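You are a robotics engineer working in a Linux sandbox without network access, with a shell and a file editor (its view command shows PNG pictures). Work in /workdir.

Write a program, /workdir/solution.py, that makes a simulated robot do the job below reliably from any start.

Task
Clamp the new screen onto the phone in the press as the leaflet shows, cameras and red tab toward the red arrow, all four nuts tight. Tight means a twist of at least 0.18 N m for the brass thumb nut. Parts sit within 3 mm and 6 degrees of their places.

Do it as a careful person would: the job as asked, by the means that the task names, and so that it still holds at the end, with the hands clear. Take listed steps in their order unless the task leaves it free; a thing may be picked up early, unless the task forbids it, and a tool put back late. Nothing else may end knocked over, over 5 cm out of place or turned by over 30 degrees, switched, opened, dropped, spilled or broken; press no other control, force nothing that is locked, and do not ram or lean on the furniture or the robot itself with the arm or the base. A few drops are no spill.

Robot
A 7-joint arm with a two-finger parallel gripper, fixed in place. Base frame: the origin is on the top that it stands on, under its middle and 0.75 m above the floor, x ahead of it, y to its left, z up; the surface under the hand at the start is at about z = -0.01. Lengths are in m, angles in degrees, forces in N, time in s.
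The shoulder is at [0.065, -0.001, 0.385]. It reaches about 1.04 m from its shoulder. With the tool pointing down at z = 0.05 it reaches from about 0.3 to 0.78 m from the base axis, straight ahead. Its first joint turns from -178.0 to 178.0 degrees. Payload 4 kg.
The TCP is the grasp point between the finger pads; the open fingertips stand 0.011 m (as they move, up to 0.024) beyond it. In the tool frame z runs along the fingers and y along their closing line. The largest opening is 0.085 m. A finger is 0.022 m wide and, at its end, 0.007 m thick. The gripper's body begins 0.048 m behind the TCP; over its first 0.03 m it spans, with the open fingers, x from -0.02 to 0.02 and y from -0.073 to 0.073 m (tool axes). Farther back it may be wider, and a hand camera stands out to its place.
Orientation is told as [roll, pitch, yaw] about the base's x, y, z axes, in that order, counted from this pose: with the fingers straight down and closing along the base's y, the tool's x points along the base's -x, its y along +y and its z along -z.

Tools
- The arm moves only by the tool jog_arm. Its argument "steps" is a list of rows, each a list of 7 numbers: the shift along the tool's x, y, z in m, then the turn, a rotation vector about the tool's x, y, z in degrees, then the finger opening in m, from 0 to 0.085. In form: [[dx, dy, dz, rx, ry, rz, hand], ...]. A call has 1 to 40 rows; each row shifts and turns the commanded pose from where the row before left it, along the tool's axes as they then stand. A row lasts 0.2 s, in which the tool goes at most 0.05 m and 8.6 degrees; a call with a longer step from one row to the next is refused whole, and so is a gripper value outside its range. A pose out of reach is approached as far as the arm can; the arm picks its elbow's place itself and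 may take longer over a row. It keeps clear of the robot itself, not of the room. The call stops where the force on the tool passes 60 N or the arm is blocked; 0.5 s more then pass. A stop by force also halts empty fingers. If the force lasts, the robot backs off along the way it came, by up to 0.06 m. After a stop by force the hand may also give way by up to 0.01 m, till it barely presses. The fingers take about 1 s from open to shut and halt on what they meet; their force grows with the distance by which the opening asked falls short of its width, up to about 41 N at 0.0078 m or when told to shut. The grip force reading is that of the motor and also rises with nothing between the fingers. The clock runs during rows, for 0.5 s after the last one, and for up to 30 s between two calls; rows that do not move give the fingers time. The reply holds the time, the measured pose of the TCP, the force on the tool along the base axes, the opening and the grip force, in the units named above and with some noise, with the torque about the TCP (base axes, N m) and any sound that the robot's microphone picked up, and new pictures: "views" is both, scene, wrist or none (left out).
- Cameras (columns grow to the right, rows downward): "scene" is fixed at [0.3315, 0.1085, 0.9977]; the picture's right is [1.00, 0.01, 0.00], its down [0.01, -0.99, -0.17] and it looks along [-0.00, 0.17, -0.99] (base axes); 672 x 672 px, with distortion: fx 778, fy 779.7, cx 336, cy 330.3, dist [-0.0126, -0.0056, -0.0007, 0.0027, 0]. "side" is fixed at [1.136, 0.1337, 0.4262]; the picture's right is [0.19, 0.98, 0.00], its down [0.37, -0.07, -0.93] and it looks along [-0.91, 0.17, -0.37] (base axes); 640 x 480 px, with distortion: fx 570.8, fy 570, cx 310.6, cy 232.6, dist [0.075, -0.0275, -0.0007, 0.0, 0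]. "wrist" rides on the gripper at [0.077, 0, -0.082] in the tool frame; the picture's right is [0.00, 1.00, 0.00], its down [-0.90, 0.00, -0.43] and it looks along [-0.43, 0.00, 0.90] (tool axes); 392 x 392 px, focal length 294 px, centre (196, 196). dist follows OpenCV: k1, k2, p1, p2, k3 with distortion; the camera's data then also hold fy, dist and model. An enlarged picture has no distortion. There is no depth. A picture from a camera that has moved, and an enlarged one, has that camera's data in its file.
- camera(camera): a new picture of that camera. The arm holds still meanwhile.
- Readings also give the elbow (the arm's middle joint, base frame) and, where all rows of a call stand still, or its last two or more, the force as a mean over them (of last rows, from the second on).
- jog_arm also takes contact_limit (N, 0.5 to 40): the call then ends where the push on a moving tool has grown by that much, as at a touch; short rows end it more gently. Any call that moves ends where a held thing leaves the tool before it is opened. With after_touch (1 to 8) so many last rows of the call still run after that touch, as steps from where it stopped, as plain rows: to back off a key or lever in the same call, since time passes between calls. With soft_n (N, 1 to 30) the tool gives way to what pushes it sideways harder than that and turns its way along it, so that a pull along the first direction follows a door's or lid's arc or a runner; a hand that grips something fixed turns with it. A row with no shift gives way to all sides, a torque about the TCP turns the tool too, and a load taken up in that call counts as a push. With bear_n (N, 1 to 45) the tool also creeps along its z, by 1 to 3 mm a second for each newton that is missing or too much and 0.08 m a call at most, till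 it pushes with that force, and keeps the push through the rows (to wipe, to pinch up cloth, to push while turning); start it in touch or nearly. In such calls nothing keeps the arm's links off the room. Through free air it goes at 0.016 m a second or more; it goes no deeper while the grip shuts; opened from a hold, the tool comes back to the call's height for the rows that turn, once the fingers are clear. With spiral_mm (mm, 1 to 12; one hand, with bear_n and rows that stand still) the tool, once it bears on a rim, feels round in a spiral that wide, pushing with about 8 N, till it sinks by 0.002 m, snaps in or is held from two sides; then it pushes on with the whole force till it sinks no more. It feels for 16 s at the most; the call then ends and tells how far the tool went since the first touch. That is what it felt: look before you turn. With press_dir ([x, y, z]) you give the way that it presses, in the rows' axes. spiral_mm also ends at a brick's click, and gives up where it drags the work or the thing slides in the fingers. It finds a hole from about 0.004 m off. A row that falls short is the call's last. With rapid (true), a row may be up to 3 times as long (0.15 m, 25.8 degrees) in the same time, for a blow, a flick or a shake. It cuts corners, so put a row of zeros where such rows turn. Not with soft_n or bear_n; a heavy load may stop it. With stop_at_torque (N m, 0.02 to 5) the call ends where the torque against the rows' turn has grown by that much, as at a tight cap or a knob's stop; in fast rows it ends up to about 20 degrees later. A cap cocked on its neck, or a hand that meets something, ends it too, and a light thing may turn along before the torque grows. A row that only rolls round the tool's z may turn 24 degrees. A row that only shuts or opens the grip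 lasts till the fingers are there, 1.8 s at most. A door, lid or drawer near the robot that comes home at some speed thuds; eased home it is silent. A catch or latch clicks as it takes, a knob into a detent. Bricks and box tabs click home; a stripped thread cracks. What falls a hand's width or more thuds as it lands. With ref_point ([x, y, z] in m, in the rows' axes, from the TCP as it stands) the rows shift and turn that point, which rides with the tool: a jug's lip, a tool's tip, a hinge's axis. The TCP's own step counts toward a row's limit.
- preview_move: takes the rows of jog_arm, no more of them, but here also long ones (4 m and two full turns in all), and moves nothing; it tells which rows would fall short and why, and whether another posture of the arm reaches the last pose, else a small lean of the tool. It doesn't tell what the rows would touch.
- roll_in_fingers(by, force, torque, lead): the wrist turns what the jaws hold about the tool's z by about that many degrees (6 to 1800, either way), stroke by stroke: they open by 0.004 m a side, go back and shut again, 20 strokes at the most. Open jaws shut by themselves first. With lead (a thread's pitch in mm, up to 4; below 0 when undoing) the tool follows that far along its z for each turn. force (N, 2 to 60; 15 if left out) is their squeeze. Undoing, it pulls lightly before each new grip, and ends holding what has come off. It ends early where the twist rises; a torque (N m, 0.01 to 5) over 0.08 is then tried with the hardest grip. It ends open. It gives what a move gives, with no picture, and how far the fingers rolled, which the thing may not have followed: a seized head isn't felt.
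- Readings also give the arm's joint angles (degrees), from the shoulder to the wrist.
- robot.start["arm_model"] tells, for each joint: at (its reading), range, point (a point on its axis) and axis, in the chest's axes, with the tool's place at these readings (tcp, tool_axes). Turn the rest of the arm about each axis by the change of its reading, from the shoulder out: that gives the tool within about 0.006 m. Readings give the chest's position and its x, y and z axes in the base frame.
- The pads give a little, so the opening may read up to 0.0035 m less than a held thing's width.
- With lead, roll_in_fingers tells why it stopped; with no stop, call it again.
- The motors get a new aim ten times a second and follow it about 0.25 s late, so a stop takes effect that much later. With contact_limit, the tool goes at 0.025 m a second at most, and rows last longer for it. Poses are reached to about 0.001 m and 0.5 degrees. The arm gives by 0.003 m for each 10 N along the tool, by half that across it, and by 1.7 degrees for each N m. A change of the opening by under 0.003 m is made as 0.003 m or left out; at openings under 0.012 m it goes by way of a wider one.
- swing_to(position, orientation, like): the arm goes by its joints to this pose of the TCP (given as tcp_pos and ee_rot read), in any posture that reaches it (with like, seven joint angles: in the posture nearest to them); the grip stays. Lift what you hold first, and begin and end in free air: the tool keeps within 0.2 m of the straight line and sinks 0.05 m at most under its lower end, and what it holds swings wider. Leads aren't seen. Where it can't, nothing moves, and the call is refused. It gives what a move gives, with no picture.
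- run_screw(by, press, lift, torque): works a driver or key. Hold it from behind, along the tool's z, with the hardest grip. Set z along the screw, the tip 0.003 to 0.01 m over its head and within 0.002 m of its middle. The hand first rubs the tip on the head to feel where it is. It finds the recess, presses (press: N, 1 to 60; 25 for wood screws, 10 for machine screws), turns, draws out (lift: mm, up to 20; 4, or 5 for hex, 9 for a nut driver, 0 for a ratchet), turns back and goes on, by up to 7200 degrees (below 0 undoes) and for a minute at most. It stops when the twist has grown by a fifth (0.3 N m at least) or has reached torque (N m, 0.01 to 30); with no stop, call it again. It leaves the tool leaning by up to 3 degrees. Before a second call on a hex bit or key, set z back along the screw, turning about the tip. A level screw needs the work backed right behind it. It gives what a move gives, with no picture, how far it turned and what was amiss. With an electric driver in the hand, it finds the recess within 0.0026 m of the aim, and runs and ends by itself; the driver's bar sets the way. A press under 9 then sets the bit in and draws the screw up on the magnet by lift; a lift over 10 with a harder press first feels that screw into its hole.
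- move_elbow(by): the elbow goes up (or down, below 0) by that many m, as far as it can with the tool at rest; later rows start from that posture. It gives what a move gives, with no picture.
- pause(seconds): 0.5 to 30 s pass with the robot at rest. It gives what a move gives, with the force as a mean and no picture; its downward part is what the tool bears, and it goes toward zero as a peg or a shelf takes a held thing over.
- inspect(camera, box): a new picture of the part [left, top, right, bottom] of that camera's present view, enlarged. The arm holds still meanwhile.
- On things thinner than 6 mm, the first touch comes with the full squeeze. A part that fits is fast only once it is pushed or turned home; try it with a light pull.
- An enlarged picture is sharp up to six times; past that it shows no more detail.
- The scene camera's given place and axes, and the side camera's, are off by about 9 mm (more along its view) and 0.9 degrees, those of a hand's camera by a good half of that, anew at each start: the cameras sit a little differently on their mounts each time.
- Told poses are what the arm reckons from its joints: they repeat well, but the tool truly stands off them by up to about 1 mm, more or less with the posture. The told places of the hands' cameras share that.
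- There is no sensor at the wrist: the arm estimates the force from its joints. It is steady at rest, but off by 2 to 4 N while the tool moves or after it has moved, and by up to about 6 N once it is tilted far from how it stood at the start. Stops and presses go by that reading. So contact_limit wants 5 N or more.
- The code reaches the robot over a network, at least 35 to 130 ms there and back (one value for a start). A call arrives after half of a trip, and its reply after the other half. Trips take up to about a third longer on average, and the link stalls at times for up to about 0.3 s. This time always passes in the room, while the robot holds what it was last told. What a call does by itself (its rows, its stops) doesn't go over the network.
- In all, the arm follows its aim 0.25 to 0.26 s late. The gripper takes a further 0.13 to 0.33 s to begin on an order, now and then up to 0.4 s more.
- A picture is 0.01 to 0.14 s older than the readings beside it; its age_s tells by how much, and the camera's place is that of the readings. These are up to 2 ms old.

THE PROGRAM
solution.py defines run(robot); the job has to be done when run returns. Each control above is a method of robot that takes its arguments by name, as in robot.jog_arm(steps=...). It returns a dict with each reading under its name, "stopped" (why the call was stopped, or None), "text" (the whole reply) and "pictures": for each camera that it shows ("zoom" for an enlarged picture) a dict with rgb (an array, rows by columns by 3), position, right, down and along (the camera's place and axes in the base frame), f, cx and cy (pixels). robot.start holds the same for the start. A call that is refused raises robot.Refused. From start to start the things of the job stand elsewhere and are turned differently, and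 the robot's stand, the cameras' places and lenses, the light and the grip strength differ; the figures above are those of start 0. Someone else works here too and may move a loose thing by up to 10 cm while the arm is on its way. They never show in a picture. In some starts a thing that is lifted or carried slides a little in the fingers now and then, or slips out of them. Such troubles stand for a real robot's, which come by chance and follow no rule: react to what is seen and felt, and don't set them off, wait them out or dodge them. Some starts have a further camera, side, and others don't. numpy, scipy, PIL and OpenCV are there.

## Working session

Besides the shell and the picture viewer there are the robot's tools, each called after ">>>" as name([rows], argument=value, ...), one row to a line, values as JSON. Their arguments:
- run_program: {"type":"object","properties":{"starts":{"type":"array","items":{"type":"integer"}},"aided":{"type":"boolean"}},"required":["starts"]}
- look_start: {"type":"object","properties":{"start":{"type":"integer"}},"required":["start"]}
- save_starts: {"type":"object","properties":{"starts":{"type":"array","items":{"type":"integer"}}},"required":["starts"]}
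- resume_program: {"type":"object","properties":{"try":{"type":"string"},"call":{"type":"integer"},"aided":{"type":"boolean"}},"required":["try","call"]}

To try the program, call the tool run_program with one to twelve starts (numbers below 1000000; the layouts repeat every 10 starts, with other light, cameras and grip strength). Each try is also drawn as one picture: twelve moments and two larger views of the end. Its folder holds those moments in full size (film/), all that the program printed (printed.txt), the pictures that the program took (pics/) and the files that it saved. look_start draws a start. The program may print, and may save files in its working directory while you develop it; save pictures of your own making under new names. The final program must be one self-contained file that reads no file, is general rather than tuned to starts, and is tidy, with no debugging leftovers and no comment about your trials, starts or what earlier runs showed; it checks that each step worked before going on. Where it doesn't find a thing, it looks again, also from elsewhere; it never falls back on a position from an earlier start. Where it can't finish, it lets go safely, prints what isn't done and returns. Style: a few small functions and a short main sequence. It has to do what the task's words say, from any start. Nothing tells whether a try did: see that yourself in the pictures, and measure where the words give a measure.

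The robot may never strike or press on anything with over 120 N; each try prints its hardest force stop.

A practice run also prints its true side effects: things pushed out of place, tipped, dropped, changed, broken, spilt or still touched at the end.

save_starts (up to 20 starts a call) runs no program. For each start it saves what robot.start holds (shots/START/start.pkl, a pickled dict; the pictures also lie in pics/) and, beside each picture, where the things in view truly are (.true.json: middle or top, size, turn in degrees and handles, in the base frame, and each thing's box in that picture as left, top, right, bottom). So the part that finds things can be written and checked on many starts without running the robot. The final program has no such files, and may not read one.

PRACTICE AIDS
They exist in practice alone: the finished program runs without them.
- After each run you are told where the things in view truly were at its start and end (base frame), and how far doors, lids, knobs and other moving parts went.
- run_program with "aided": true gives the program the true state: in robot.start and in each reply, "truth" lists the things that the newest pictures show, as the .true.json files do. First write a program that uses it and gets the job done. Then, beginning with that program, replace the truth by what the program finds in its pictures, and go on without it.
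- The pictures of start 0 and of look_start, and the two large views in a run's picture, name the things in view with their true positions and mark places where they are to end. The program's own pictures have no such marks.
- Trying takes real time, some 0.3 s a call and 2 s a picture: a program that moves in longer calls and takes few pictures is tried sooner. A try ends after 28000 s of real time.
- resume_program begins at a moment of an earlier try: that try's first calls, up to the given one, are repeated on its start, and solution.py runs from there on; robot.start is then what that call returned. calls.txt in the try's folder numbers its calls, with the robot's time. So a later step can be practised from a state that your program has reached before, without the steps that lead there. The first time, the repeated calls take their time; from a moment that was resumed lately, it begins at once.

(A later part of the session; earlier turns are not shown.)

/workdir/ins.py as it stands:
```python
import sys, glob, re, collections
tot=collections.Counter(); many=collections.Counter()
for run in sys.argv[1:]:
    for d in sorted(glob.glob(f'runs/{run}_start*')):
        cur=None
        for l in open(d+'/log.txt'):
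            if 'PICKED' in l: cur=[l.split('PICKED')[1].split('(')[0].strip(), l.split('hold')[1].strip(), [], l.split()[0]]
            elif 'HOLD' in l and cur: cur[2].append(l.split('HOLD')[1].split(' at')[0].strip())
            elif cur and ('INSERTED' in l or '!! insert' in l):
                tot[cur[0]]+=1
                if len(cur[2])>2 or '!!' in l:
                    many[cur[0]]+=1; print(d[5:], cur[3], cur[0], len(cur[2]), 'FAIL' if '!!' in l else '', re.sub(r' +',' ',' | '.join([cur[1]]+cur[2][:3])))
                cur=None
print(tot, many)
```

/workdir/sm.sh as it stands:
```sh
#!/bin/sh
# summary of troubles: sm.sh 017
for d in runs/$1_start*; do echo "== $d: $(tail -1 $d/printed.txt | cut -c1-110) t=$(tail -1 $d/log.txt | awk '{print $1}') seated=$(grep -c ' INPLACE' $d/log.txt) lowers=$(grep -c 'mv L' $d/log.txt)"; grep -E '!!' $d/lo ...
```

>>> run_program(starts=[208,111,103,128,1010,140,141,142,143,144,145,147])

```text
start 208: the program ran to its end; ended at 1439 s after 427 calls; force stops 0; side effects: none; picture: runs/085_start208/film.png
truly, at the start (base frame, m): black rubber cushion middle [0.277, -0.107, 0.013], turned -48.0 degrees; screenless phone middle [0.209, -0.169, 0.014], turned -48.0 degrees; new screen middle [0.144, -0.228, 0.012], turned -48.0 degrees; orange silicone pad middle [0.465, -0.519, 0.013], turned -41.0 degrees; pressure plate middle [0.523, -0.453, 0.015], turned -41.0 degrees; red clamp bar middle [0.576, -0.393, 0.015], turned -41.0 degrees; red clamp bar middle [0.611, -0.352, 0.015], turned -41.0 degrees; brass thumb nut middle [0.281, -0.308, 0.008], turned -128.0 degrees; brass thumb nut middle [0.423, -0.121, 0.008], turned 112.0 degrees; brass thumb nut middle [0.485, -0.202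, 0.008], turned 64.0 degrees; brass thumb nut middle [0.34, -0.383, 0.008], turned -3.0 degrees; grey phone mat middle [0.211, -0.167, 0.005], turned -48.0 degrees; grey press parts mat middle [0.533, -0.441, 0.005], turned -41.0 degrees
truly, at the end (base frame, m): black rubber cushion middle [0.421, -0.279, 0.018], turned -45.0 degrees; screenless phone middle [0.421, -0.279, 0.024], turned -45.0 degrees; new screen middle [0.421, -0.279, 0.028], turned -45.0 degrees; orange silicone pad middle [0.421, -0.279, 0.033], turned -45.0 degrees; pressure plate middle [0.421, -0.279, 0.041], turned -45.0 degrees; red clamp bar middle [0.447, -0.307, 0.051], turned -134.0 degrees; red clamp bar middle [0.394, -0.253, 0.051], turned 45.0 degrees; brass thumb nut middle [0.36, -0.286, 0.064], turned 41.0 degrees; brass thumb nut middle [0.414, -0.34, 0.064], turned -73.0 degrees; brass thumb nut middle [0.482, -0.272, 0.064], turned -52.0 degrees; brass thumb nut middle [0.428, -0.219, 0.064], turned -151.0 degrees; grey press parts mat middle [0.533, -0.441, 0.005], turned -41.0 degrees; screen press leaflet middle [0.578, -0.062, 0.133], turned -46.0 degrees; grey phone mat middle [0.211, -0.167, 0.005], turned -48.0 degrees; return label middle [0.767, -0.506, 0.053], turned -45.0 degrees; wall charger middle [0.699, -0.569, 0.011], turned -45.0 degrees
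truly, parts that move: curing button slides from 0 (shut) to 2 (open) mm: -0 at the start, -0 to -0 on the way, -0 at the end
The screen is clamped and all four nuts are tight.

start 111: the program ran to its end; ended at 2185 s after 487 calls; force stops 0; side effects: none; picture: runs/085_start111/film.png
truly, at the start (base frame, m): black rubber cushion middle [0.317, -0.09, 0.013], turned -39.0 degrees; screenless phone middle [0.259, -0.161, 0.014], turned -39.0 degrees; new screen middle [0.203, -0.229, 0.012], turned -39.0 degrees; orange silicone pad middle [0.48, -0.536, 0.013], turned -40.0 degrees; pressure plate middle [0.537, -0.469, 0.015], turned -40.0 degrees; red clamp bar middle [0.588, -0.408, 0.015], turned -40.0 degrees; red clamp bar middle [0.623, -0.366, 0.015], turned -40.0 degrees; brass thumb nut middle [0.33, -0.383, 0.008], turned 164.0 degrees; brass thumb nut middle [0.262, -0.35, 0.008], turned 159.0 degrees; brass thumb nut middle [0.462, -0.157, 0.008], turned 95.0 degrees; brass thumb nut middle [0.544, -0.242, 0.008], turned 113.0 degrees; grey phone mat middle [0.26, -0.16, 0.005], turned -39.0 degrees; screen press leaflet middle [0.607, -0.099, 0.133], turned -41.0 degrees; grey press parts mat middle [0.547, -0.457, 0.005], turned -40.0 degrees
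truly, at the end (base frame, m): black rubber cushion middle [0.421, -0.279, 0.018], turned -45.0 degrees; screenless phone middle [0.421, -0.279, 0.024], turned -45.0 degrees; new screen middle [0.421, -0.279, 0.028], turned -45.0 degrees; orange silicone pad middle [0.42, -0.28, 0.033], turned -45.0 degrees; pressure plate middle [0.421, -0.28, 0.041], turned -45.0 degrees; red clamp bar middle [0.447, -0.306, 0.051], turned 45.0 degrees; red clamp bar middle [0.394, -0.252, 0.051], turned 45.0 degrees; brass thumb nut middle [0.36, -0.286, 0.064], turned -33.0 degrees; brass thumb nut middle [0.414, -0.34, 0.064], turned -29.0 degrees; brass thumb nut middle [0.428, -0.219, 0.064], turned -48.0 degrees; brass thumb nut middle [0.481, -0.272, 0.064], turned 12.0 degrees; grey press parts mat middle [0.547, -0.457, 0.005], turned -40.0 degrees; grey phone mat middle [0.26, -0.16, 0.005], turned -39.0 degrees; screen press leaflet middle [0.607, -0.099, 0.133], turned -41.0 degrees; wall charger middle [0.699, -0.569, 0.011], turned -45.0 degrees; return label middle [0.766, -0.506, 0.053], turned -45.0 degrees
truly, parts that move: teal mailer left inner wall turns from 90 (shut) to 0 (open) degrees: 0 at the start, 0 to 0 on the way, 0 at the end
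Stopped because the nuts do not come tight. Not done: tightening.

start 103: the program ran to its end; ended at 1411 s after 393 calls; force stops 0; side effects: none; picture: runs/085_start103/film.png
truly, at the start (base frame, m): black rubber cushion middle [0.301, -0.111, 0.013], turned -40.0 degrees; screenless phone middle [0.242, -0.181, 0.014], turned -40.0 degrees; new screen middle [0.185, -0.248, 0.012], turned -40.0 degrees; orange silicone pad middle [0.473, -0.494, 0.013], turned -48.0 degrees; pressure plate middle [0.538, -0.434, 0.015], turned -48.0 degrees; red clamp bar middle [0.597, -0.38, 0.015], turned -48.0 degrees; red clamp bar middle [0.637, -0.344, 0.015], turned -48.0 degrees; brass thumb nut middle [0.286, -0.311, 0.008], turned 119.0 degrees; brass thumb nut middle [0.534, -0.218, 0.008], turned -75.0 degrees; brass thumb nut middle [0.354, -0.374, 0.008], turned 108.0 degrees; brass thumb nut middle [0.267, -0.382, 0.008], turned -99.0 degrees; grey press parts mat middle [0.549, -0.423, 0.005], turned -48.0 degrees; grey phone mat middle [0.243, -0.179, 0.005], turned -40.0 degrees; screen press leaflet middle [0.578, -0.066, 0.133], turned -43.0 degrees
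truly, at the end (base frame, m): black rubber cushion middle [0.421, -0.279, 0.017], turned -45.0 degrees; screenless phone middle [0.421, -0.279, 0.023], turned -45.0 degrees; new screen middle [0.42, -0.279, 0.028], turned -45.0 degrees; orange silicone pad middle [0.421, -0.279, 0.033], turned -45.0 degrees; pressure plate middle [0.421, -0.28, 0.041], turned -45.0 degrees; red clamp bar middle [0.448, -0.305, 0.051], turned 45.0 degrees; red clamp bar middle [0.395, -0.252, 0.051], turned 45.0 degrees; brass thumb nut middle [0.36, -0.286, 0.064], turned -80.0 degrees; brass thumb nut middle [0.482, -0.272, 0.064], turned -171.0 degrees; brass thumb nut middle [0.428, -0.218, 0.064], turned -127.0 degrees; brass thumb nut middle [0.414, -0.34, 0.064], turned 36.0 degrees; grey press parts mat middle [0.549, -0.423, 0.005], turned -48.0 degrees; screen press leaflet middle [0.578, -0.066, 0.133], turned -43.0 degrees; grey phone mat middle [0.243, -0.179, 0.005], turned -40.0 degrees; return label middle [0.767, -0.506, 0.053], turned -45.0 degrees; wall charger middle [0.699, -0.569, 0.011], turned -45.0 degrees
The screen is clamped and all four nuts are tight.

start 128: the program ran to its end; ended at 1371 s after 409 calls; force stops 0; side effects: none; picture: runs/085_start128/film.png
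truly, at the start (base frame, m): black rubber cushion middle [0.277, -0.107, 0.013], turned -48.0 degrees; screenless phone middle [0.209, -0.169, 0.014], turned -48.0 degrees; new screen middle [0.144, -0.228, 0.012], turned -48.0 degrees; orange silicone pad middle [0.464, -0.519, 0.013], turned -41.0 degrees; pressure plate middle [0.523, -0.453, 0.015], turned -41.0 degrees; red clamp bar middle [0.576, -0.393, 0.015], turned -41.0 degrees; red clamp bar middle [0.611, -0.353, 0.015], turned -41.0 degrees; brass thumb nut middle [0.281, -0.308, 0.008], turned -128.0 degrees; brass thumb nut middle [0.423, -0.121, 0.008], turned 112.0 degrees; brass thumb nut middle [0.484, -0.203, 0.008], turned 64.0 degrees; brass thumb nut middle [0.34, -0.383, 0.008], turned -3.0 degrees; grey press parts mat middle [0.533, -0.441, 0.005], turned -41.0 degrees; grey phone mat middle [0.211, -0.167, 0.005], turned -48.0 degrees
truly, at the end (base frame, m): black rubber cushion middle [0.42, -0.279, 0.018], turned 135.0 degrees; screenless phone middle [0.421, -0.28, 0.024], turned -45.0 degrees; new screen middle [0.421, -0.279, 0.028], turned -45.0 degrees; orange silicone pad middle [0.42, -0.279, 0.033], turned -45.0 degrees; pressure plate middle [0.421, -0.28, 0.041], turned -45.0 degrees; red clamp bar middle [0.447, -0.307, 0.051], turned -135.0 degrees; red clamp bar middle [0.394, -0.252, 0.051], turned 45.0 degrees; brass thumb nut middle [0.36, -0.286, 0.064], turned 66.0 degrees; brass thumb nut middle [0.414, -0.34, 0.064], turned -40.0 degrees; brass thumb nut middle [0.481, -0.272, 0.064], turned -52.0 degrees; brass thumb nut middle [0.428, -0.219, 0.064], turned -166.0 degrees; grey press parts mat middle [0.533, -0.441, 0.005], turned -41.0 degrees; screen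 press leaflet middle [0.578, -0.062, 0.133], turned -46.0 degrees; grey phone mat middle [0.211, -0.167, 0.005], turned -48.0 degrees; return label middle [0.766, -0.506, 0.053], turned -45.0 degrees; wall charger middle [0.699, -0.569, 0.011], turned -45.0 degrees
truly, parts that move: teal mailer left inner wall turns from 90 (shut) to 0 (open) degrees: 0 at the start, 0 to 0 on the way, 0 at the end
The screen is clamped and all four nuts are tight.

start 1010: the program ran to its end; ended at 1408 s after 438 calls; force stops 0; side effects: none; picture: runs/085_start1010/film.png
truly, at the start (base frame, m): black rubber cushion middle [0.134, 0.414, 0.003], turned -1.0 degrees; screenless phone middle [0.132, 0.322, 0.004], turned -1.0 degrees; new screen middle [0.13, 0.234, 0.002], turned -1.0 degrees; orange silicone pad middle [0.58, 0.198, 0.003], turned 9.0 degrees; pressure plate middle [0.566, 0.285, 0.005], turned 9.0 degrees; red clamp bar middle [0.554, 0.364, 0.005], turned 9.0 degrees; red clamp bar middle [0.545, 0.417, 0.005], turned 9.0 degrees; brass thumb nut middle [0.263, 0.461, -0.002], turned 42.0 degrees; brass thumb nut middle [0.419, 0.463, -0.002], turned -123.0 degrees; brass thumb nut middle [0.359, 0.181, -0.002], turned -174.0 degrees; brass thumb nut middle [0.318, 0.24, -0.002], turned -26.0 degrees; grey press parts mat middle [0.563, 0.301, -0.005], turned 9.0 degrees; screen press leaflet middle [0.328, 0.619, 0.123], turned 2.0 degrees; return label middle [0.75, 0.434, 0.043], turned 0.0 degrees; wall charger middle [0.747, 0.342, 0.001], turned 0.0 degrees; steel label block middle [0.75, 0.451, 0.016], turned 0.0 degrees
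truly, at the end (base frame, m): black rubber cushion middle [0.345, 0.35, 0.008], turned 0.0 degrees; screenless phone middle [0.345, 0.35, 0.013], turned 0.0 degrees; new screen middle [0.345, 0.35, 0.018], turned 0.0 degrees; orange silicone pad middle [0.345, 0.35, 0.023], turned 0.0 degrees; pressure plate middle [0.345, 0.35, 0.031], turned 0.0 degrees; red clamp bar middle [0.384, 0.351, 0.041], turned 90.0 degrees; red clamp bar middle [0.307, 0.349, 0.041], turned 90.0 degrees; brass thumb nut middle [0.307, 0.398, 0.054], turned 16.0 degrees; brass thumb nut middle [0.383, 0.398, 0.054], turned -87.0 degrees; brass thumb nut middle [0.383, 0.302, 0.054], turned -69.0 degrees; brass thumb nut middle [0.307, 0.302, 0.054], turned 152.0 degrees; screen press leaflet middle [0.328, 0.619, 0.123], turned 2.0 degrees; grey press parts mat middle [0.563, 0.301, -0.005], turned 9.0 degrees; grey phone mat middle [0.132, 0.324, -0.005], turned -1.0 degrees; return label middle [0.75, 0.434, 0.043], turned 0.0 degrees; wall charger middle [0.747, 0.342, 0.001], turned 0.0 degrees
truly, parts that move: teal mailer left inner wall turns from 90 (shut) to 0 (open) degrees: 0 at the start, 0 to 0 on the way, 0 at the end
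The screen is clamped and all four nuts are tight.

start 140: the program ran to its end; ended at 1436 s after 440 calls; force stops 0; side effects: none; picture: runs/085_start140/film.png
truly, at the start (base frame, m): black rubber cushion middle [0.134, 0.414, 0.003], turned -1.0 degrees; screenless phone middle [0.132, 0.322, 0.004], turned -1.0 degrees; new screen middle [0.13, 0.234, 0.002], turned -1.0 degrees; orange silicone pad middle [0.58, 0.198, 0.003], turned 9.0 degrees; pressure plate middle [0.566, 0.285, 0.005], turned 9.0 degrees; red clamp bar middle [0.554, 0.364, 0.005], turned 9.0 degrees; red clamp bar middle [0.545, 0.417, 0.005], turned 9.0 degrees; brass thumb nut middle [0.263, 0.461, -0.002], turned 42.0 degrees; brass thumb nut middle [0.419, 0.463, -0.002], turned -123.0 degrees; brass thumb nut middle [0.359, 0.181, -0.002], turned -174.0 degrees; brass thumb nut middle [0.318, 0.24, -0.002], turned -26.0 degrees; sleeved phone middle [0.748, 0.228, -0.001], turned 90.0 degrees; grey press parts mat middle [0.563, 0.301, -0.005], turned 9.0 degrees
truly, at the end (base frame, m): black rubber cushion middle [0.345, 0.35, 0.008], turned 0.0 degrees; screenless phone middle [0.345, 0.35, 0.014], turned 0.0 degrees; new screen middle [0.345, 0.35, 0.018], turned 0.0 degrees; orange silicone pad middle [0.345, 0.35, 0.023], turned 0.0 degrees; pressure plate middle [0.345, 0.35, 0.031], turned 0.0 degrees; red clamp bar middle [0.383, 0.35, 0.041], turned 90.0 degrees; red clamp bar middle [0.307, 0.35, 0.041], turned 91.0 degrees; brass thumb nut middle [0.383, 0.302, 0.054], turned -143.0 degrees; brass thumb nut middle [0.383, 0.398, 0.054], turned -123.0 degrees; brass thumb nut middle [0.307, 0.302, 0.054], turned -4.0 degrees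; brass thumb nut middle [0.307, 0.398, 0.054], turned -134.0 degrees; screen press leaflet middle [0.328, 0.619, 0.123], turned 2.0 degrees; grey press parts mat middle [0.564, 0.301, -0.005], turned 9.0 degrees; grey phone mat middle [0.132, 0.324, -0.005], turned -1.0 degrees; return label middle [0.75, 0.434, 0.043], turned 0.0 degrees; wall charger middle [0.747, 0.342, 0.001], turned 0.0 degrees
truly, parts that move: teal mailer left inner wall turns from 90 (shut) to 0 (open) degrees: 0 at the start, 0 to 0 on the way, 0 at the end
The screen is clamped and all four nuts are tight.

start 141: the program ran to its end; ended at 1435 s after 401 calls; force stops 0; side effects: none; picture: runs/085_start141/film.png
truly, at the start (base frame, m): black rubber cushion middle [0.317, -0.09, 0.013], turned -39.0 degrees; screenless phone middle [0.259, -0.161, 0.014], turned -39.0 degrees; new screen middle [0.203, -0.229, 0.012], turned -39.0 degrees; orange silicone pad middle [0.48, -0.536, 0.013], turned -40.0 degrees; pressure plate middle [0.537, -0.469, 0.015], turned -40.0 degrees; red clamp bar middle [0.588, -0.408, 0.015], turned -40.0 degrees; red clamp bar middle [0.623, -0.366, 0.015], turned -40.0 degrees; brass thumb nut middle [0.33, -0.382, 0.008], turned 164.0 degrees; brass thumb nut middle [0.262, -0.35, 0.008], turned 159.0 degrees; brass thumb nut middle [0.462, -0.156, 0.008], turned 95.0 degrees; brass thumb nut middle [0.544, -0.241, 0.008], turned 113.0 degrees; grey press parts mat middle [0.547, -0.457, 0.005], turned -40.0 degrees; grey phone mat middle [0.26, -0.16, 0.005], turned -39.0 degrees; screen press leaflet middle [0.607, -0.099, 0.133], turned -41.0 degrees
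truly, at the end (base frame, m): black rubber cushion middle [0.421, -0.279, 0.018], turned -45.0 degrees; screenless phone middle [0.421, -0.279, 0.024], turned -45.0 degrees; new screen middle [0.421, -0.279, 0.028], turned -45.0 degrees; orange silicone pad middle [0.421, -0.279, 0.033], turned -46.0 degrees; pressure plate middle [0.421, -0.28, 0.041], turned -45.0 degrees; red clamp bar middle [0.448, -0.305, 0.051], turned 46.0 degrees; red clamp bar middle [0.393, -0.253, 0.051], turned 46.0 degrees; brass thumb nut middle [0.36, -0.286, 0.064], turned -51.0 degrees; brass thumb nut middle [0.414, -0.34, 0.064], turned -59.0 degrees; brass thumb nut middle [0.428, -0.219, 0.064], turned 10.0 degrees; brass thumb nut middle [0.482, -0.272, 0.064], turned 62.0 degrees; screen press leaflet middle [0.607, -0.099, 0.133], turned -41.0 degrees; grey press parts mat middle [0.547, -0.457, 0.005], turned -40.0 degrees; grey phone mat middle [0.26, -0.16, 0.005], turned -39.0 degrees; return label middle [0.767, -0.506, 0.053], turned -45.0 degrees; wall charger middle [0.699, -0.569, 0.011], turned -45.0 degrees
truly, parts that move: teal mailer left inner wall turns from 90 (shut) to 0 (open) degrees: 0 at the start, 0 to 0 on the way, 0 at the end
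The screen is clamped and all four nuts are tight.

start 142: the program ran to its end; ended at 1614 s after 614 calls; force stops 0; side effects: none; picture: runs/085_start142/film.png
truly, at the start (base frame, m): black rubber cushion middle [0.158, 0.39, 0.003], turned 1.0 degrees; screenless phone middle [0.159, 0.298, 0.004], turned 1.0 degrees; new screen middle [0.161, 0.21, 0.002], turned 1.0 degrees; orange silicone pad middle [0.582, 0.208, 0.003], turned 9.0 degrees; pressure plate middle [0.568, 0.295, 0.005], turned 9.0 degrees; red clamp bar middle [0.556, 0.374, 0.005], turned 9.0 degrees; red clamp bar middle [0.548, 0.427, 0.005], turned 9.0 degrees; brass thumb nut middle [0.172, 0.506, -0.002], turned 42.0 degrees; brass thumb nut middle [0.304, 0.225, -0.002], turned -69.0 degrees; brass thumb nut middle [0.436, 0.253, -0.002], turned 76.0 degrees; brass thumb nut middle [0.356, 0.205, -0.002], turned -60.0 degrees; grey phone mat middle [0.159, 0.3, -0.005], turned 1.0 degrees; screen press leaflet middle [0.433, 0.589, 0.123], turned 0.0 degrees; grey press parts mat middle [0.566, 0.311, -0.005], turned 9.0 degrees
truly, at the end (base frame, m): black rubber cushion middle [0.345, 0.35, 0.008], turned 0.0 degrees; screenless phone middle [0.345, 0.35, 0.014], turned 0.0 degrees; new screen middle [0.345, 0.35, 0.019], turned 0.0 degrees; orange silicone pad middle [0.345, 0.35, 0.023], turned 0.0 degrees; pressure plate middle [0.345, 0.35, 0.031], turned 0.0 degrees; red clamp bar middle [0.383, 0.351, 0.041], turned 91.0 degrees; red clamp bar middle [0.307, 0.35, 0.041], turned 90.0 degrees; brass thumb nut middle [0.307, 0.302, 0.054], turned -161.0 degrees; brass thumb nut middle [0.383, 0.398, 0.054], turned -111.0 degrees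; brass thumb nut middle [0.307, 0.398, 0.054], turned 156.0 degrees; brass thumb nut middle [0.383, 0.302, 0.054], turned -67.0 degrees; screen press leaflet middle [0.433, 0.589, 0.123], turned 0.0 degrees; grey phone mat middle [0.159, 0.3, -0.005], turned 1.0 degrees; grey press parts mat middle [0.566, 0.311, -0.005], turned 9.0 degrees; return label middle [0.75, 0.434, 0.043], turned 0.0 degrees; wall charger middle [0.747, 0.342, 0.001], turned 0.0 degrees
truly, parts that move: teal mailer left inner wall turns from 90 (shut) to 0 (open) degrees: 0 at the start, 0 to 0 on the way, 0 at the end
The screen is clamped and all four nuts are tight.

start 143: the program ran to its end; ended at 1526 s after 403 calls; force stops 0; side effects: none; picture: runs/085_start143/film.png
truly, at the start (base frame, m): black rubber cushion middle [0.301, -0.111, 0.013], turned -40.0 degrees; screenless phone middle [0.242, -0.181, 0.014], turned -40.0 degrees; new screen middle [0.185, -0.248, 0.012], turned -40.0 degrees; orange silicone pad middle [0.473, -0.494, 0.013], turned -48.0 degrees; pressure plate middle [0.538, -0.434, 0.015], turned -48.0 degrees; red clamp bar middle [0.597, -0.38, 0.015], turned -48.0 degrees; red clamp bar middle [0.637, -0.344, 0.015], turned -48.0 degrees; brass thumb nut middle [0.286, -0.311, 0.008], turned 119.0 degrees; brass thumb nut middle [0.534, -0.219, 0.008], turned -75.0 degrees; brass thumb nut middle [0.354, -0.374, 0.008], turned 108.0 degrees; brass thumb nut middle [0.267, -0.382, 0.008], turned -99.0 degrees; grey phone mat middle [0.243, -0.179, 0.005], turned -40.0 degrees; grey press parts mat middle [0.549, -0.424, 0.005], turned -48.0 degrees
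truly, at the end (base frame, m): black rubber cushion middle [0.42, -0.279, 0.018], turned -45.0 degrees; screenless phone middle [0.421, -0.279, 0.024], turned -45.0 degrees; new screen middle [0.421, -0.279, 0.029], turned -45.0 degrees; orange silicone pad middle [0.421, -0.28, 0.033], turned -45.0 degrees; pressure plate middle [0.421, -0.28, 0.041], turned -45.0 degrees; red clamp bar middle [0.448, -0.306, 0.051], turned 46.0 degrees; red clamp bar middle [0.393, -0.252, 0.051], turned 45.0 degrees; brass thumb nut middle [0.36, -0.286, 0.064], turned -60.0 degrees; brass thumb nut middle [0.481, -0.272, 0.064], turned -163.0 degrees; brass thumb nut middle [0.428, -0.219, 0.064], turned -23.0 degrees; brass thumb nut middle [0.414, -0.34, 0.064], turned 100.0 degrees; grey press parts mat middle [0.549, -0.424, 0.005], turned -48.0 degrees; screen press leaflet middle [0.578, -0.066, 0.133], turned -43.0 degrees; grey phone mat middle [0.243, -0.179, 0.005], turned -40.0 degrees; return label middle [0.766, -0.506, 0.053], turned -45.0 degrees; wall charger middle [0.699, -0.569, 0.011], turned -45.0 degrees
The screen is clamped and all four nuts are tight.

start 144: the program ran to its end; ended at 1422 s after 392 calls; force stops 0; side effects: none; picture: runs/085_start144/film.png
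truly, at the start (base frame, m): black rubber cushion middle [0.158, 0.389, 0.003], turned 2.0 degrees; screenless phone middle [0.161, 0.297, 0.004], turned 2.0 degrees; new screen middle [0.165, 0.209, 0.002], turned 2.0 degrees; orange silicone pad middle [0.536, 0.217, 0.003], turned -17.0 degrees; pressure plate middle [0.562, 0.301, 0.005], turned -17.0 degrees; red clamp bar middle [0.585, 0.377, 0.005], turned -17.0 degrees; red clamp bar middle [0.601, 0.429, 0.005], turned -17.0 degrees; brass thumb nut middle [0.391, 0.193, -0.002], turned 78.0 degrees; brass thumb nut middle [0.383, 0.474, -0.002], turned -124.0 degrees; brass thumb nut middle [0.222, 0.475, -0.002], turned -60.0 degrees; brass thumb nut middle [0.285, 0.174, -0.002], turned -36.0 degrees; screen press leaflet middle [0.386, 0.62, 0.123], turned -2.0 degrees; grey phone mat middle [0.161, 0.299, -0.005], turned 2.0 degrees
truly, at the end (base frame, m): black rubber cushion middle [0.345, 0.35, 0.008], turned 0.0 degrees; screenless phone middle [0.345, 0.35, 0.014], turned 0.0 degrees; new screen middle [0.345, 0.35, 0.019], turned 0.0 degrees; orange silicone pad middle [0.345, 0.35, 0.023], turned 0.0 degrees; pressure plate middle [0.345, 0.35, 0.031], turned 0.0 degrees; red clamp bar middle [0.383, 0.351, 0.041], turned 90.0 degrees; red clamp bar middle [0.306, 0.35, 0.041], turned 90.0 degrees; brass thumb nut middle [0.383, 0.302, 0.054], turned -69.0 degrees; brass thumb nut middle [0.383, 0.398, 0.054], turned -48.0 degrees; brass thumb nut middle [0.307, 0.398, 0.054], turned -90.0 degrees; brass thumb nut middle [0.307, 0.302, 0.054], turned 160.0 degrees; screen press leaflet middle [0.386, 0.62, 0.123], turned -2.0 degrees; grey phone mat middle [0.161, 0.299, -0.005],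 turned 2.0 degrees; grey press parts mat middle [0.566, 0.316, -0.005], turned -17.0 degrees; return label middle [0.75, 0.434, 0.043], turned 0.0 degrees; wall charger middle [0.747, 0.342, 0.001], turned 0.0 degrees
The screen is clamped and all four nuts are tight.

start 145: the program ran to its end; ended at 1390 s after 430 calls; force stops 0; side effects: none; picture: runs/085_start145/film.png
truly, at the start (base frame, m): black rubber cushion middle [0.307, -0.118, 0.013], turned -43.0 degrees; screenless phone middle [0.244, -0.185, 0.014], turned -43.0 degrees; new screen middle [0.183, -0.249, 0.012], turned -43.0 degrees; orange silicone pad middle [0.479, -0.504, 0.013], turned -38.0 degrees; pressure plate middle [0.532, -0.434, 0.015], turned -38.0 degrees; red clamp bar middle [0.581, -0.371, 0.015], turned -38.0 degrees; red clamp bar middle [0.614, -0.328, 0.015], turned -38.0 degrees; brass thumb nut middle [0.414, -0.107, 0.008], turned -4.0 degrees; brass thumb nut middle [0.313, -0.364, 0.008], turned -16.0 degrees; brass thumb nut middle [0.364, -0.423, 0.008], turned -12.0 degrees; brass thumb nut middle [0.234, -0.363, 0.008], turned 137.0 degrees
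truly, at the end (base frame, m): black rubber cushion middle [0.42, -0.279, 0.018], turned -45.0 degrees; screenless phone middle [0.421, -0.279, 0.024], turned -45.0 degrees; new screen middle [0.42, -0.279, 0.028], turned -45.0 degrees; orange silicone pad middle [0.42, -0.279, 0.033], turned -45.0 degrees; pressure plate middle [0.42, -0.279, 0.041], turned -45.0 degrees; red clamp bar middle [0.448, -0.306, 0.051], turned 45.0 degrees; red clamp bar middle [0.395, -0.252, 0.051], turned 45.0 degrees; brass thumb nut middle [0.414, -0.34, 0.064], turned -163.0 degrees; brass thumb nut middle [0.428, -0.219, 0.064], turned -176.0 degrees; brass thumb nut middle [0.481, -0.272, 0.064], turned -119.0 degrees; brass thumb nut middle [0.36, -0.286, 0.064], turned -42.0 degrees; grey press parts mat middle [0.542, -0.422, 0.005], turned -38.0 degrees; screen press leaflet middle [0.623, -0.11, 0.133], turned -45.0 degrees; grey phone mat middle [0.245, -0.183, 0.005], turned -43.0 degrees; return label middle [0.766, -0.506, 0.053], turned -45.0 degrees; wall charger middle [0.699, -0.569, 0.011], turned -45.0 degrees
The screen is clamped and all four nuts are tight.

start 147: the program ran to its end; ended at 1438 s after 443 calls; force stops 0; side effects: none; picture: runs/085_start147/film.png
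truly, at the start (base frame, m): black rubber cushion middle [0.151, 0.435, 0.003], turned -19.0 degrees; screenless phone middle [0.122, 0.348, 0.004], turned -19.0 degrees; new screen middle [0.094, 0.264, 0.002], turned -19.0 degrees; orange silicone pad middle [0.533, 0.204, 0.003], turned -5.0 degrees; pressure plate middle [0.541, 0.292, 0.005], turned -5.0 degrees; red clamp bar middle [0.548, 0.372, 0.005], turned -5.0 degrees; red clamp bar middle [0.553, 0.425, 0.005], turned -5.0 degrees; brass thumb nut middle [0.406, 0.22, -0.002], turned -87.0 degrees; brass thumb nut middle [0.288, 0.234, -0.002], turned 153.0 degrees; brass thumb nut middle [0.412, 0.151, -0.002], turned -64.0 degrees; brass thumb nut middle [0.349, 0.148, -0.002], turned 5.0 degrees; grey press parts mat middle [0.542, 0.308, -0.005], turned -5.0 degrees; screen press leaflet middle [0.347, 0.619, 0.123], turned -1.0 degrees; return label middle [0.75, 0.434, 0.043], turned 0.0 degrees; wall charger middle [0.747, 0.342, 0.001], turned 0.0 degrees; sleeved phone middle [0.748, 0.228, -0.001], turned 90.0 degrees
truly, at the end (base frame, m): black rubber cushion middle [0.345, 0.35, 0.008], turned 0.0 degrees; screenless phone middle [0.345, 0.35, 0.014], turned 0.0 degrees; new screen middle [0.345, 0.35, 0.018], turned 0.0 degrees; orange silicone pad middle [0.345, 0.35, 0.023], turned 0.0 degrees; pressure plate middle [0.345, 0.35, 0.031], turned 0.0 degrees; red clamp bar middle [0.382, 0.35, 0.041], turned 90.0 degrees; red clamp bar middle [0.306, 0.35, 0.041], turned 90.0 degrees; brass thumb nut middle [0.307, 0.302, 0.054], turned 67.0 degrees; brass thumb nut middle [0.307, 0.398, 0.054], turned 96.0 degrees; brass thumb nut middle [0.383, 0.398, 0.054], turned -148.0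 degrees; brass thumb nut middle [0.383, 0.302, 0.054], turned 178.0 degrees; grey press parts mat middle [0.542, 0.308, -0.005], turned -5.0 degrees; screen press leaflet middle [0.347, 0.619, 0.123], turned -1.0 degrees; grey phone mat middle [0.123, 0.35, -0.005], turned -19.0 degrees; return label middle [0.75, 0.434, 0.043], turned 0.0 degrees; wall charger middle [0.747, 0.342, 0.001], turned 0.0 degrees
truly, parts that move: teal mailer left inner wall turns from 90 (shut) to 0 (open) degrees: 0 at the start, 0 to 0 on the way, 0 at the end
The screen is clamped and all four nuts are tight.
```

```bash
cd /workdir && ./sm.sh 085 14; python3 ins.py 085; grep -E 'roll|TURNED' runs/085_start111/log.txt | cut -c1-220
```

```text
== runs/085_start1010: The screen is clamped and all four nuts are tight. t=1407.1 seated=15 lowers=49
 122.0 !! ASIDE
 122.0 !! the new screen could not be taken by its middle
 466.9 !! the thumb nut is not where it was seen
== runs/085_start103: The screen is clamped and all four nuts are tight. t=1410.7 seated=15 lowers=47
== runs/085_start111: Stopped because the nuts do not come tight. Not done: tightening. t=2185.0 seated=11 lowers=62
== runs/085_start128: The screen is clamped and all four nuts are tight. t=1371.0 seated=15 lowers=47
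 59.5 !! FLIPPED [-56.2, 54.2, -42.2, 144.4, 105.4, 34.4, -128.1]
== runs/085_start140: The screen is clamped and all four nuts are tight. t=1435.7 seated=15 lowers=52
 144.8 !! ASIDE
 144.8 !! the new screen could not be taken by its middle
== runs/085_start141: The screen is clamped and all four nuts are tight. t=1435.0 seated=15 lowers=48
== runs/085_start142: The screen is clamped and all four nuts are tight. t=1614.0 seated=15 lowers=58
 444.4 !! stopped in row 5: the held thing left the tool; the commanded pose is now the measured one
 661.7 !! stopped in row 5: the held thing left the tool; the commanded pose is now the measured one
 998.2 !! TIPPED (333.0,244.1,8.9 y-0.10 t0.00)
1092.8 !! TIPPED (581.4,199.7,8.9 y89.90 t0.00)
== runs/085_start143: The screen is clamped and all four nuts are tight. t=1525.9 seated=15 lowers=49
== runs/085_start144: The screen is clamped and all four nuts are tight. t=1421.2 seated=15 lowers=48
== runs/085_start145: The screen is clamped and all four nuts are tight. t=1389.5 seated=15 lowers=50
 278.9 !! the thumb nut is not where it was seen
== runs/085_start147: The screen is clamped and all four nuts are tight. t=1437.7 seated=15 lowers=49
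 135.2 !! ASIDE
 135.2 !! the new screen could not be taken by its middle
== runs/085_start208: The screen is clamped and all four nuts are tight. t=1438.3 seated=15 lowers=51
085_start111 54.9 black cushion 4  [-0.3 -0. 7.5] [0. 0. 0.] | [-0.6 0.2 8.4] [-0. 0.1 -0.2] | [-1.3 -0.2 7.7] [ 0. 10.1 0. ] | [-0.7 0.1 7.9] [ 0. 10. -0.1]
085_start140 61.5 black cushion 8  [-0.2 -0. 7.5] [0. 0. 0.] | [0. 0.4 8.1] [-0. -0. -0.1] | [0.4 0.7 8.2] [-0. -0.1 -0. ] | [-0.1 0.8 8.1] [-0. 0. -0.1]
085_start141 81.7 phone 4  [-0. -0. 6.5] [0. 0. 0.] | [ 3.2 0.2 10. ] [ 0. -0.6 -0.1] | [3.4 0.1 9.5] [ 0. 0.7 -0.1] | [3.5 0.1 9.8] [ 0. 0.7 -0.1]
085_start142 57.0 black cushion 4  [-0.3 -0. 7.5] [0. 0. 0.] | [-0.2 0.4 8.4] [-0.1 -0.2 -0.2] | [0.1 0.1 8.4] [-0.1 -0.1 -0.2] | [ 0.1 -0.1 8.3] [-0.1 -0.1 -0.2]
085_start143 88.7 phone 4  [-0.1 -0. 6.5] [0. 0. 0.] | [-0.1 0.4 7. ] [-0. -0.1 0. ] | [0.3 0.4 6.9] [ 0. 2.7 -0.1] | [0.2 0.5 6.7] [ 0. 2.7 -0. ]
085_start145 147.7 orange pad 4  [ 0.3 -0. 7.5] [0. 0. 0.] | [ 0.8 -0.6 8.7] [-0.1 -0.1 -0.2] | [ 1.4 -0.6 8.6] [-0.1 0. -0.1] | [ 1.7 -0.6 8.8] [-0.1 0. -0.2]
085_start145 235.3 clamp bar 6  [-0.3 -0. 9.4] [0. 0. 0.] | [-0.8 0.5 10. ] [ 0. -0.7 0.2] | [-0.5 0.2 10.2] [ 0. -0.9 0.2] | [-0.5 -0.1 10.2] [ 0. -0.7 0.2]
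085_start208 57.6 black cushion 4  [-0.2 -0. 7.5] [ 0. -0. 180.] | [-0.8 0. 8.2] [ -0. -0. -179.9] | [-0.3 0.1 8.2] [ -0.1 -0. -179.9] | [-0.3 0.1 8.2] [ -0.1 -0. -179.9]
085_start208 94.4 phone 4  [-1.7 -0. 7.5] [-0. 5. 0.] | [-2.3 -0.1 7.7] [-0. 5. -0.1] | [-2.3 0.1 7.9] [-0. 7.5 -0.1] | [-2.1 -0.3 7.7] [-0. 7.5 -0.1]
085_start208 168.7 orange pad 6  [ 0.6 -0. 7.5] [0. 0. 0.] | [ 0.8 -0. 7.4] [0. 0.4 0.2] | [0.2 0.3 7.1] [0. 3.2 0.2] | [ 0.2 -0.1 7.2] [0. 3.6 0.2]
Counter({'thumb nut': 48, 'clamp bar': 24, 'black cushion': 12, 'phone': 12, 'new screen': 12, 'orange pad': 12, 'pressure plate': 12}) Counter({'black cushion': 4, 'phone': 3, 'orange pad': 2, 'clamp bar': 1})
 341.6   roll (481.5,-272.1,87.2 y125.10 t0.14) 910.0 6 0.0376 None
 414.7   roll (481.6,-272.2,86.5 y135.20 t0.32) 890.0 6 0.0376 None
 415.9 TURNED [38.  48.  62.5] [ 0 1800 False
 508.4   roll (427.9,-217.9,88.8 y114.80 t0.30) 920.0 6 0.0388 None
 581.6   roll (428.0,-218.9,84.6 y134.60 t0.41) 880.0 6 0.0396 None
 582.7 TURNED [-38.   48.   62.5]  1800 False
 676.9   roll (360.1,-286.4,87.6 y104.40 t0.64) 930.0 6 0.0376 None
 737.1   roll (360.0,-287.2,86.2 y93.80 t0.22) 730.0 5 0.0376 None
 783.2   roll (359.8,-286.6,83.6 y133.70 t0.45) 500.0 4 0.0376 None
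 784.4 TURNED [-38.  -48.   62.5]  2160 False
 879.0   roll (413.9,-340.5,87.2 y114.80 t0.63) 920.0 6 0.0376 None
 939.9   roll (413.5,-340.5,86.1 y104.50 t0.41) 730.0 5 0.0376 None
 986.8   roll (413.9,-340.4,85.5 y134.60 t0.42) 510.0 4 0.0376 None
 988.0 TURNED [ 38.  -48.   62.5]  2160 False
1059.0   roll (481.8,-271.3,82.9 y-103.80 t0.32) 512.0 7 0.0368 the twist at the wrist rose to the torque asked for
1060.2 TURNED [38. 48. 57.] [ 0.   700 True
1114.6   roll (427.4,-218.7,83.9 y-152.10 t0.22) 518.0 5 0.0376 the twist at the wrist rose to the torque asked for
1115.9 TURNED [-38.  48.  57.] [ 0 700 True
1156.4   roll (360.0,-286.1,84.7 y-78.90 t0.32) 211.0 4 0.0376 the twist at the wrist rose to the torque asked for
1157.6 TURNED [-38. -48.  57.] [ 0 700 True
1181.2   roll (414.3,-338.9,84.6 y-127.40 t0.10) 108.0 3 0.0368 the twist at the wrist rose to the torque asked for
1182.4 TURNED [ 38. -48.  57.] [ 0 700 True
1222.3   roll (481.2,-272.4,85.0 y-167.30 t0.45) 300.0 4 0.038 None
1223.5 TURNED [38. 48. 57.] [ 0.   300 False
1266.1   roll (428.7,-218.2,85.0 y-170.70 t0.22) 300.0 5 0.0392 None
1267.4 TURNED [-38.  48.  57.] [ 0 300 False
1293.7   roll (359.9,-286.1,85.2 y-65.40 t0.36) 56.0 2 0.0384 the twist at the wrist rose to the torque asked for
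1294.8 TURNED [-38. -48.  57.] [ 0 300 True
1334.3   roll (413.4,-340.1,84.8 y-173.30 t0.41) 300.0 5 0.0388 None
1335.5 TURNED [ 38. -48.  57.] [ 0 300 False
1378.6   roll (481.5,-272.2,85.2 y-167.40 t0.36) 300.0 4 0.0384 None
1379.7 TURNED [38. 48. 57.] [ 0.   300 False
1421.5   roll (428.1,-218.6,85.3 y-163.50 t0.22) 300.0 4 0.0396 None
1422.7 TURNED [-38.  48.  57.] [ 0 300 False
1447.1   roll (360.1,-286.3,84.2 y-53.80 t0.41) 61.0 2 0.0396 the twist at the wrist rose to the torque asked for
1448.5 TURNED [-38. -48.  57.] [ 0 300 True
1489.7   roll (414.0,-339.8,85.5 y-111.90 t0.14) 300.0 5 0.0392 None
1490.9 TURNED [ 38. -48.  57.] [ 0 300 False
1530.7   roll (481.7,-272.6,84.5 y-167.50 t0.70) 300.0 4 0.038 None
1531.9 TURNED [38. 48. 57.] [ 0.   300 False
1586.3   roll (427.6,-218.4,85.4 y-165.60 t0.51) 300.0 7 0.0392 None
1587.5 TURNED [-38.  48.  57.] [ 0 300 False
1609.0   roll (360.4,-286.7,85.5 y-56.70 t0.30) 11.0 2 0.0376 the twist at the wrist rose to the torque asked for
1610.1 TURNED [-38. -48.  57.] [ 0 300 True
1648.1   roll (413.7,-339.0,85.9 y-94.30 t0.10) 282.0 4 0.0364 the twist at the wrist rose to the torque asked for
1649.3 TURNED [ 38. -48.  57.] [ 0 300 True
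1689.5   roll (481.7,-271.9,85.3 y-166.80 t0.14) 300.0 4 0.038 None
1690.7 TURNED [38. 48. 57.] [ 0.   300 False
1732.7   roll (427.6,-218.8,84.7 y-167.70 t0.32) 300.0 4 0.0396 None
1733.9 TURNED [-38.  48.  57.] [ 0 300 False
1776.5   roll (359.5,-286.3,84.7 y-168.60 t0.30) 300.0 4 0.0392 None
1777.7 TURNED [-38. -48.  57.] [ 0 300 False
1828.6   roll (413.5,-340.3,86.0 y-107.10 t0.41) 300.0 6 0.0368 None
1829.8 TURNED [ 38. -48.  57.] [ 0 300 False
1869.7   roll (481.0,-272.1,85.5 y-167.50 t0.45) 300.0 4 0.038 None
1870.9 TURNED [38. 48. 57.] [ 0.   300 False
1916.0   roll (426.8,-218.8,84.4 y-171.80 t0.22) 300.0 5 0.0396 None
1917.2 TURNED [-38.  48.  57.] [ 0 300 False
1958.5   roll (360.1,-286.5,85.8 y-167.70 t0.28) 300.0 4 0.038 None
1959.6 TURNED [-38. -48.  57.] [ 0 300 False
2001.5   roll (414.3,-340.1,84.8 y-170.60 t0.10) 300.0 4 0.038 None
2002.7 TURNED [ 38. -48.  57.] [ 0 300 False
2045.9   roll (482.0,-272.3,84.9 y-167.20 t0.40) 300.0 4 0.038 None
2047.0 TURNED [38. 48. 57.] [ 0.   300 False
2091.2   roll (427.5,-218.5,85.4 y-170.50 t0.10) 300.0 4 0.0396 None
2092.3 TURNED [-38.  48.  57.] [ 0 300 False
2134.4   roll (360.4,-286.1,84.6 y-168.50 t0.28) 300.0 4 0.0392 None
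2135.6 TURNED [-38. -48.  57.] [ 0 300 False
2182.5   roll (414.1,-340.4,85.3 y-52.70 t0.51) 238.0 5 0.0376 the twist at the wrist rose to the torque asked for
2183.6 TURNED [ 38. -48.  57.] [ 0 300 True
```

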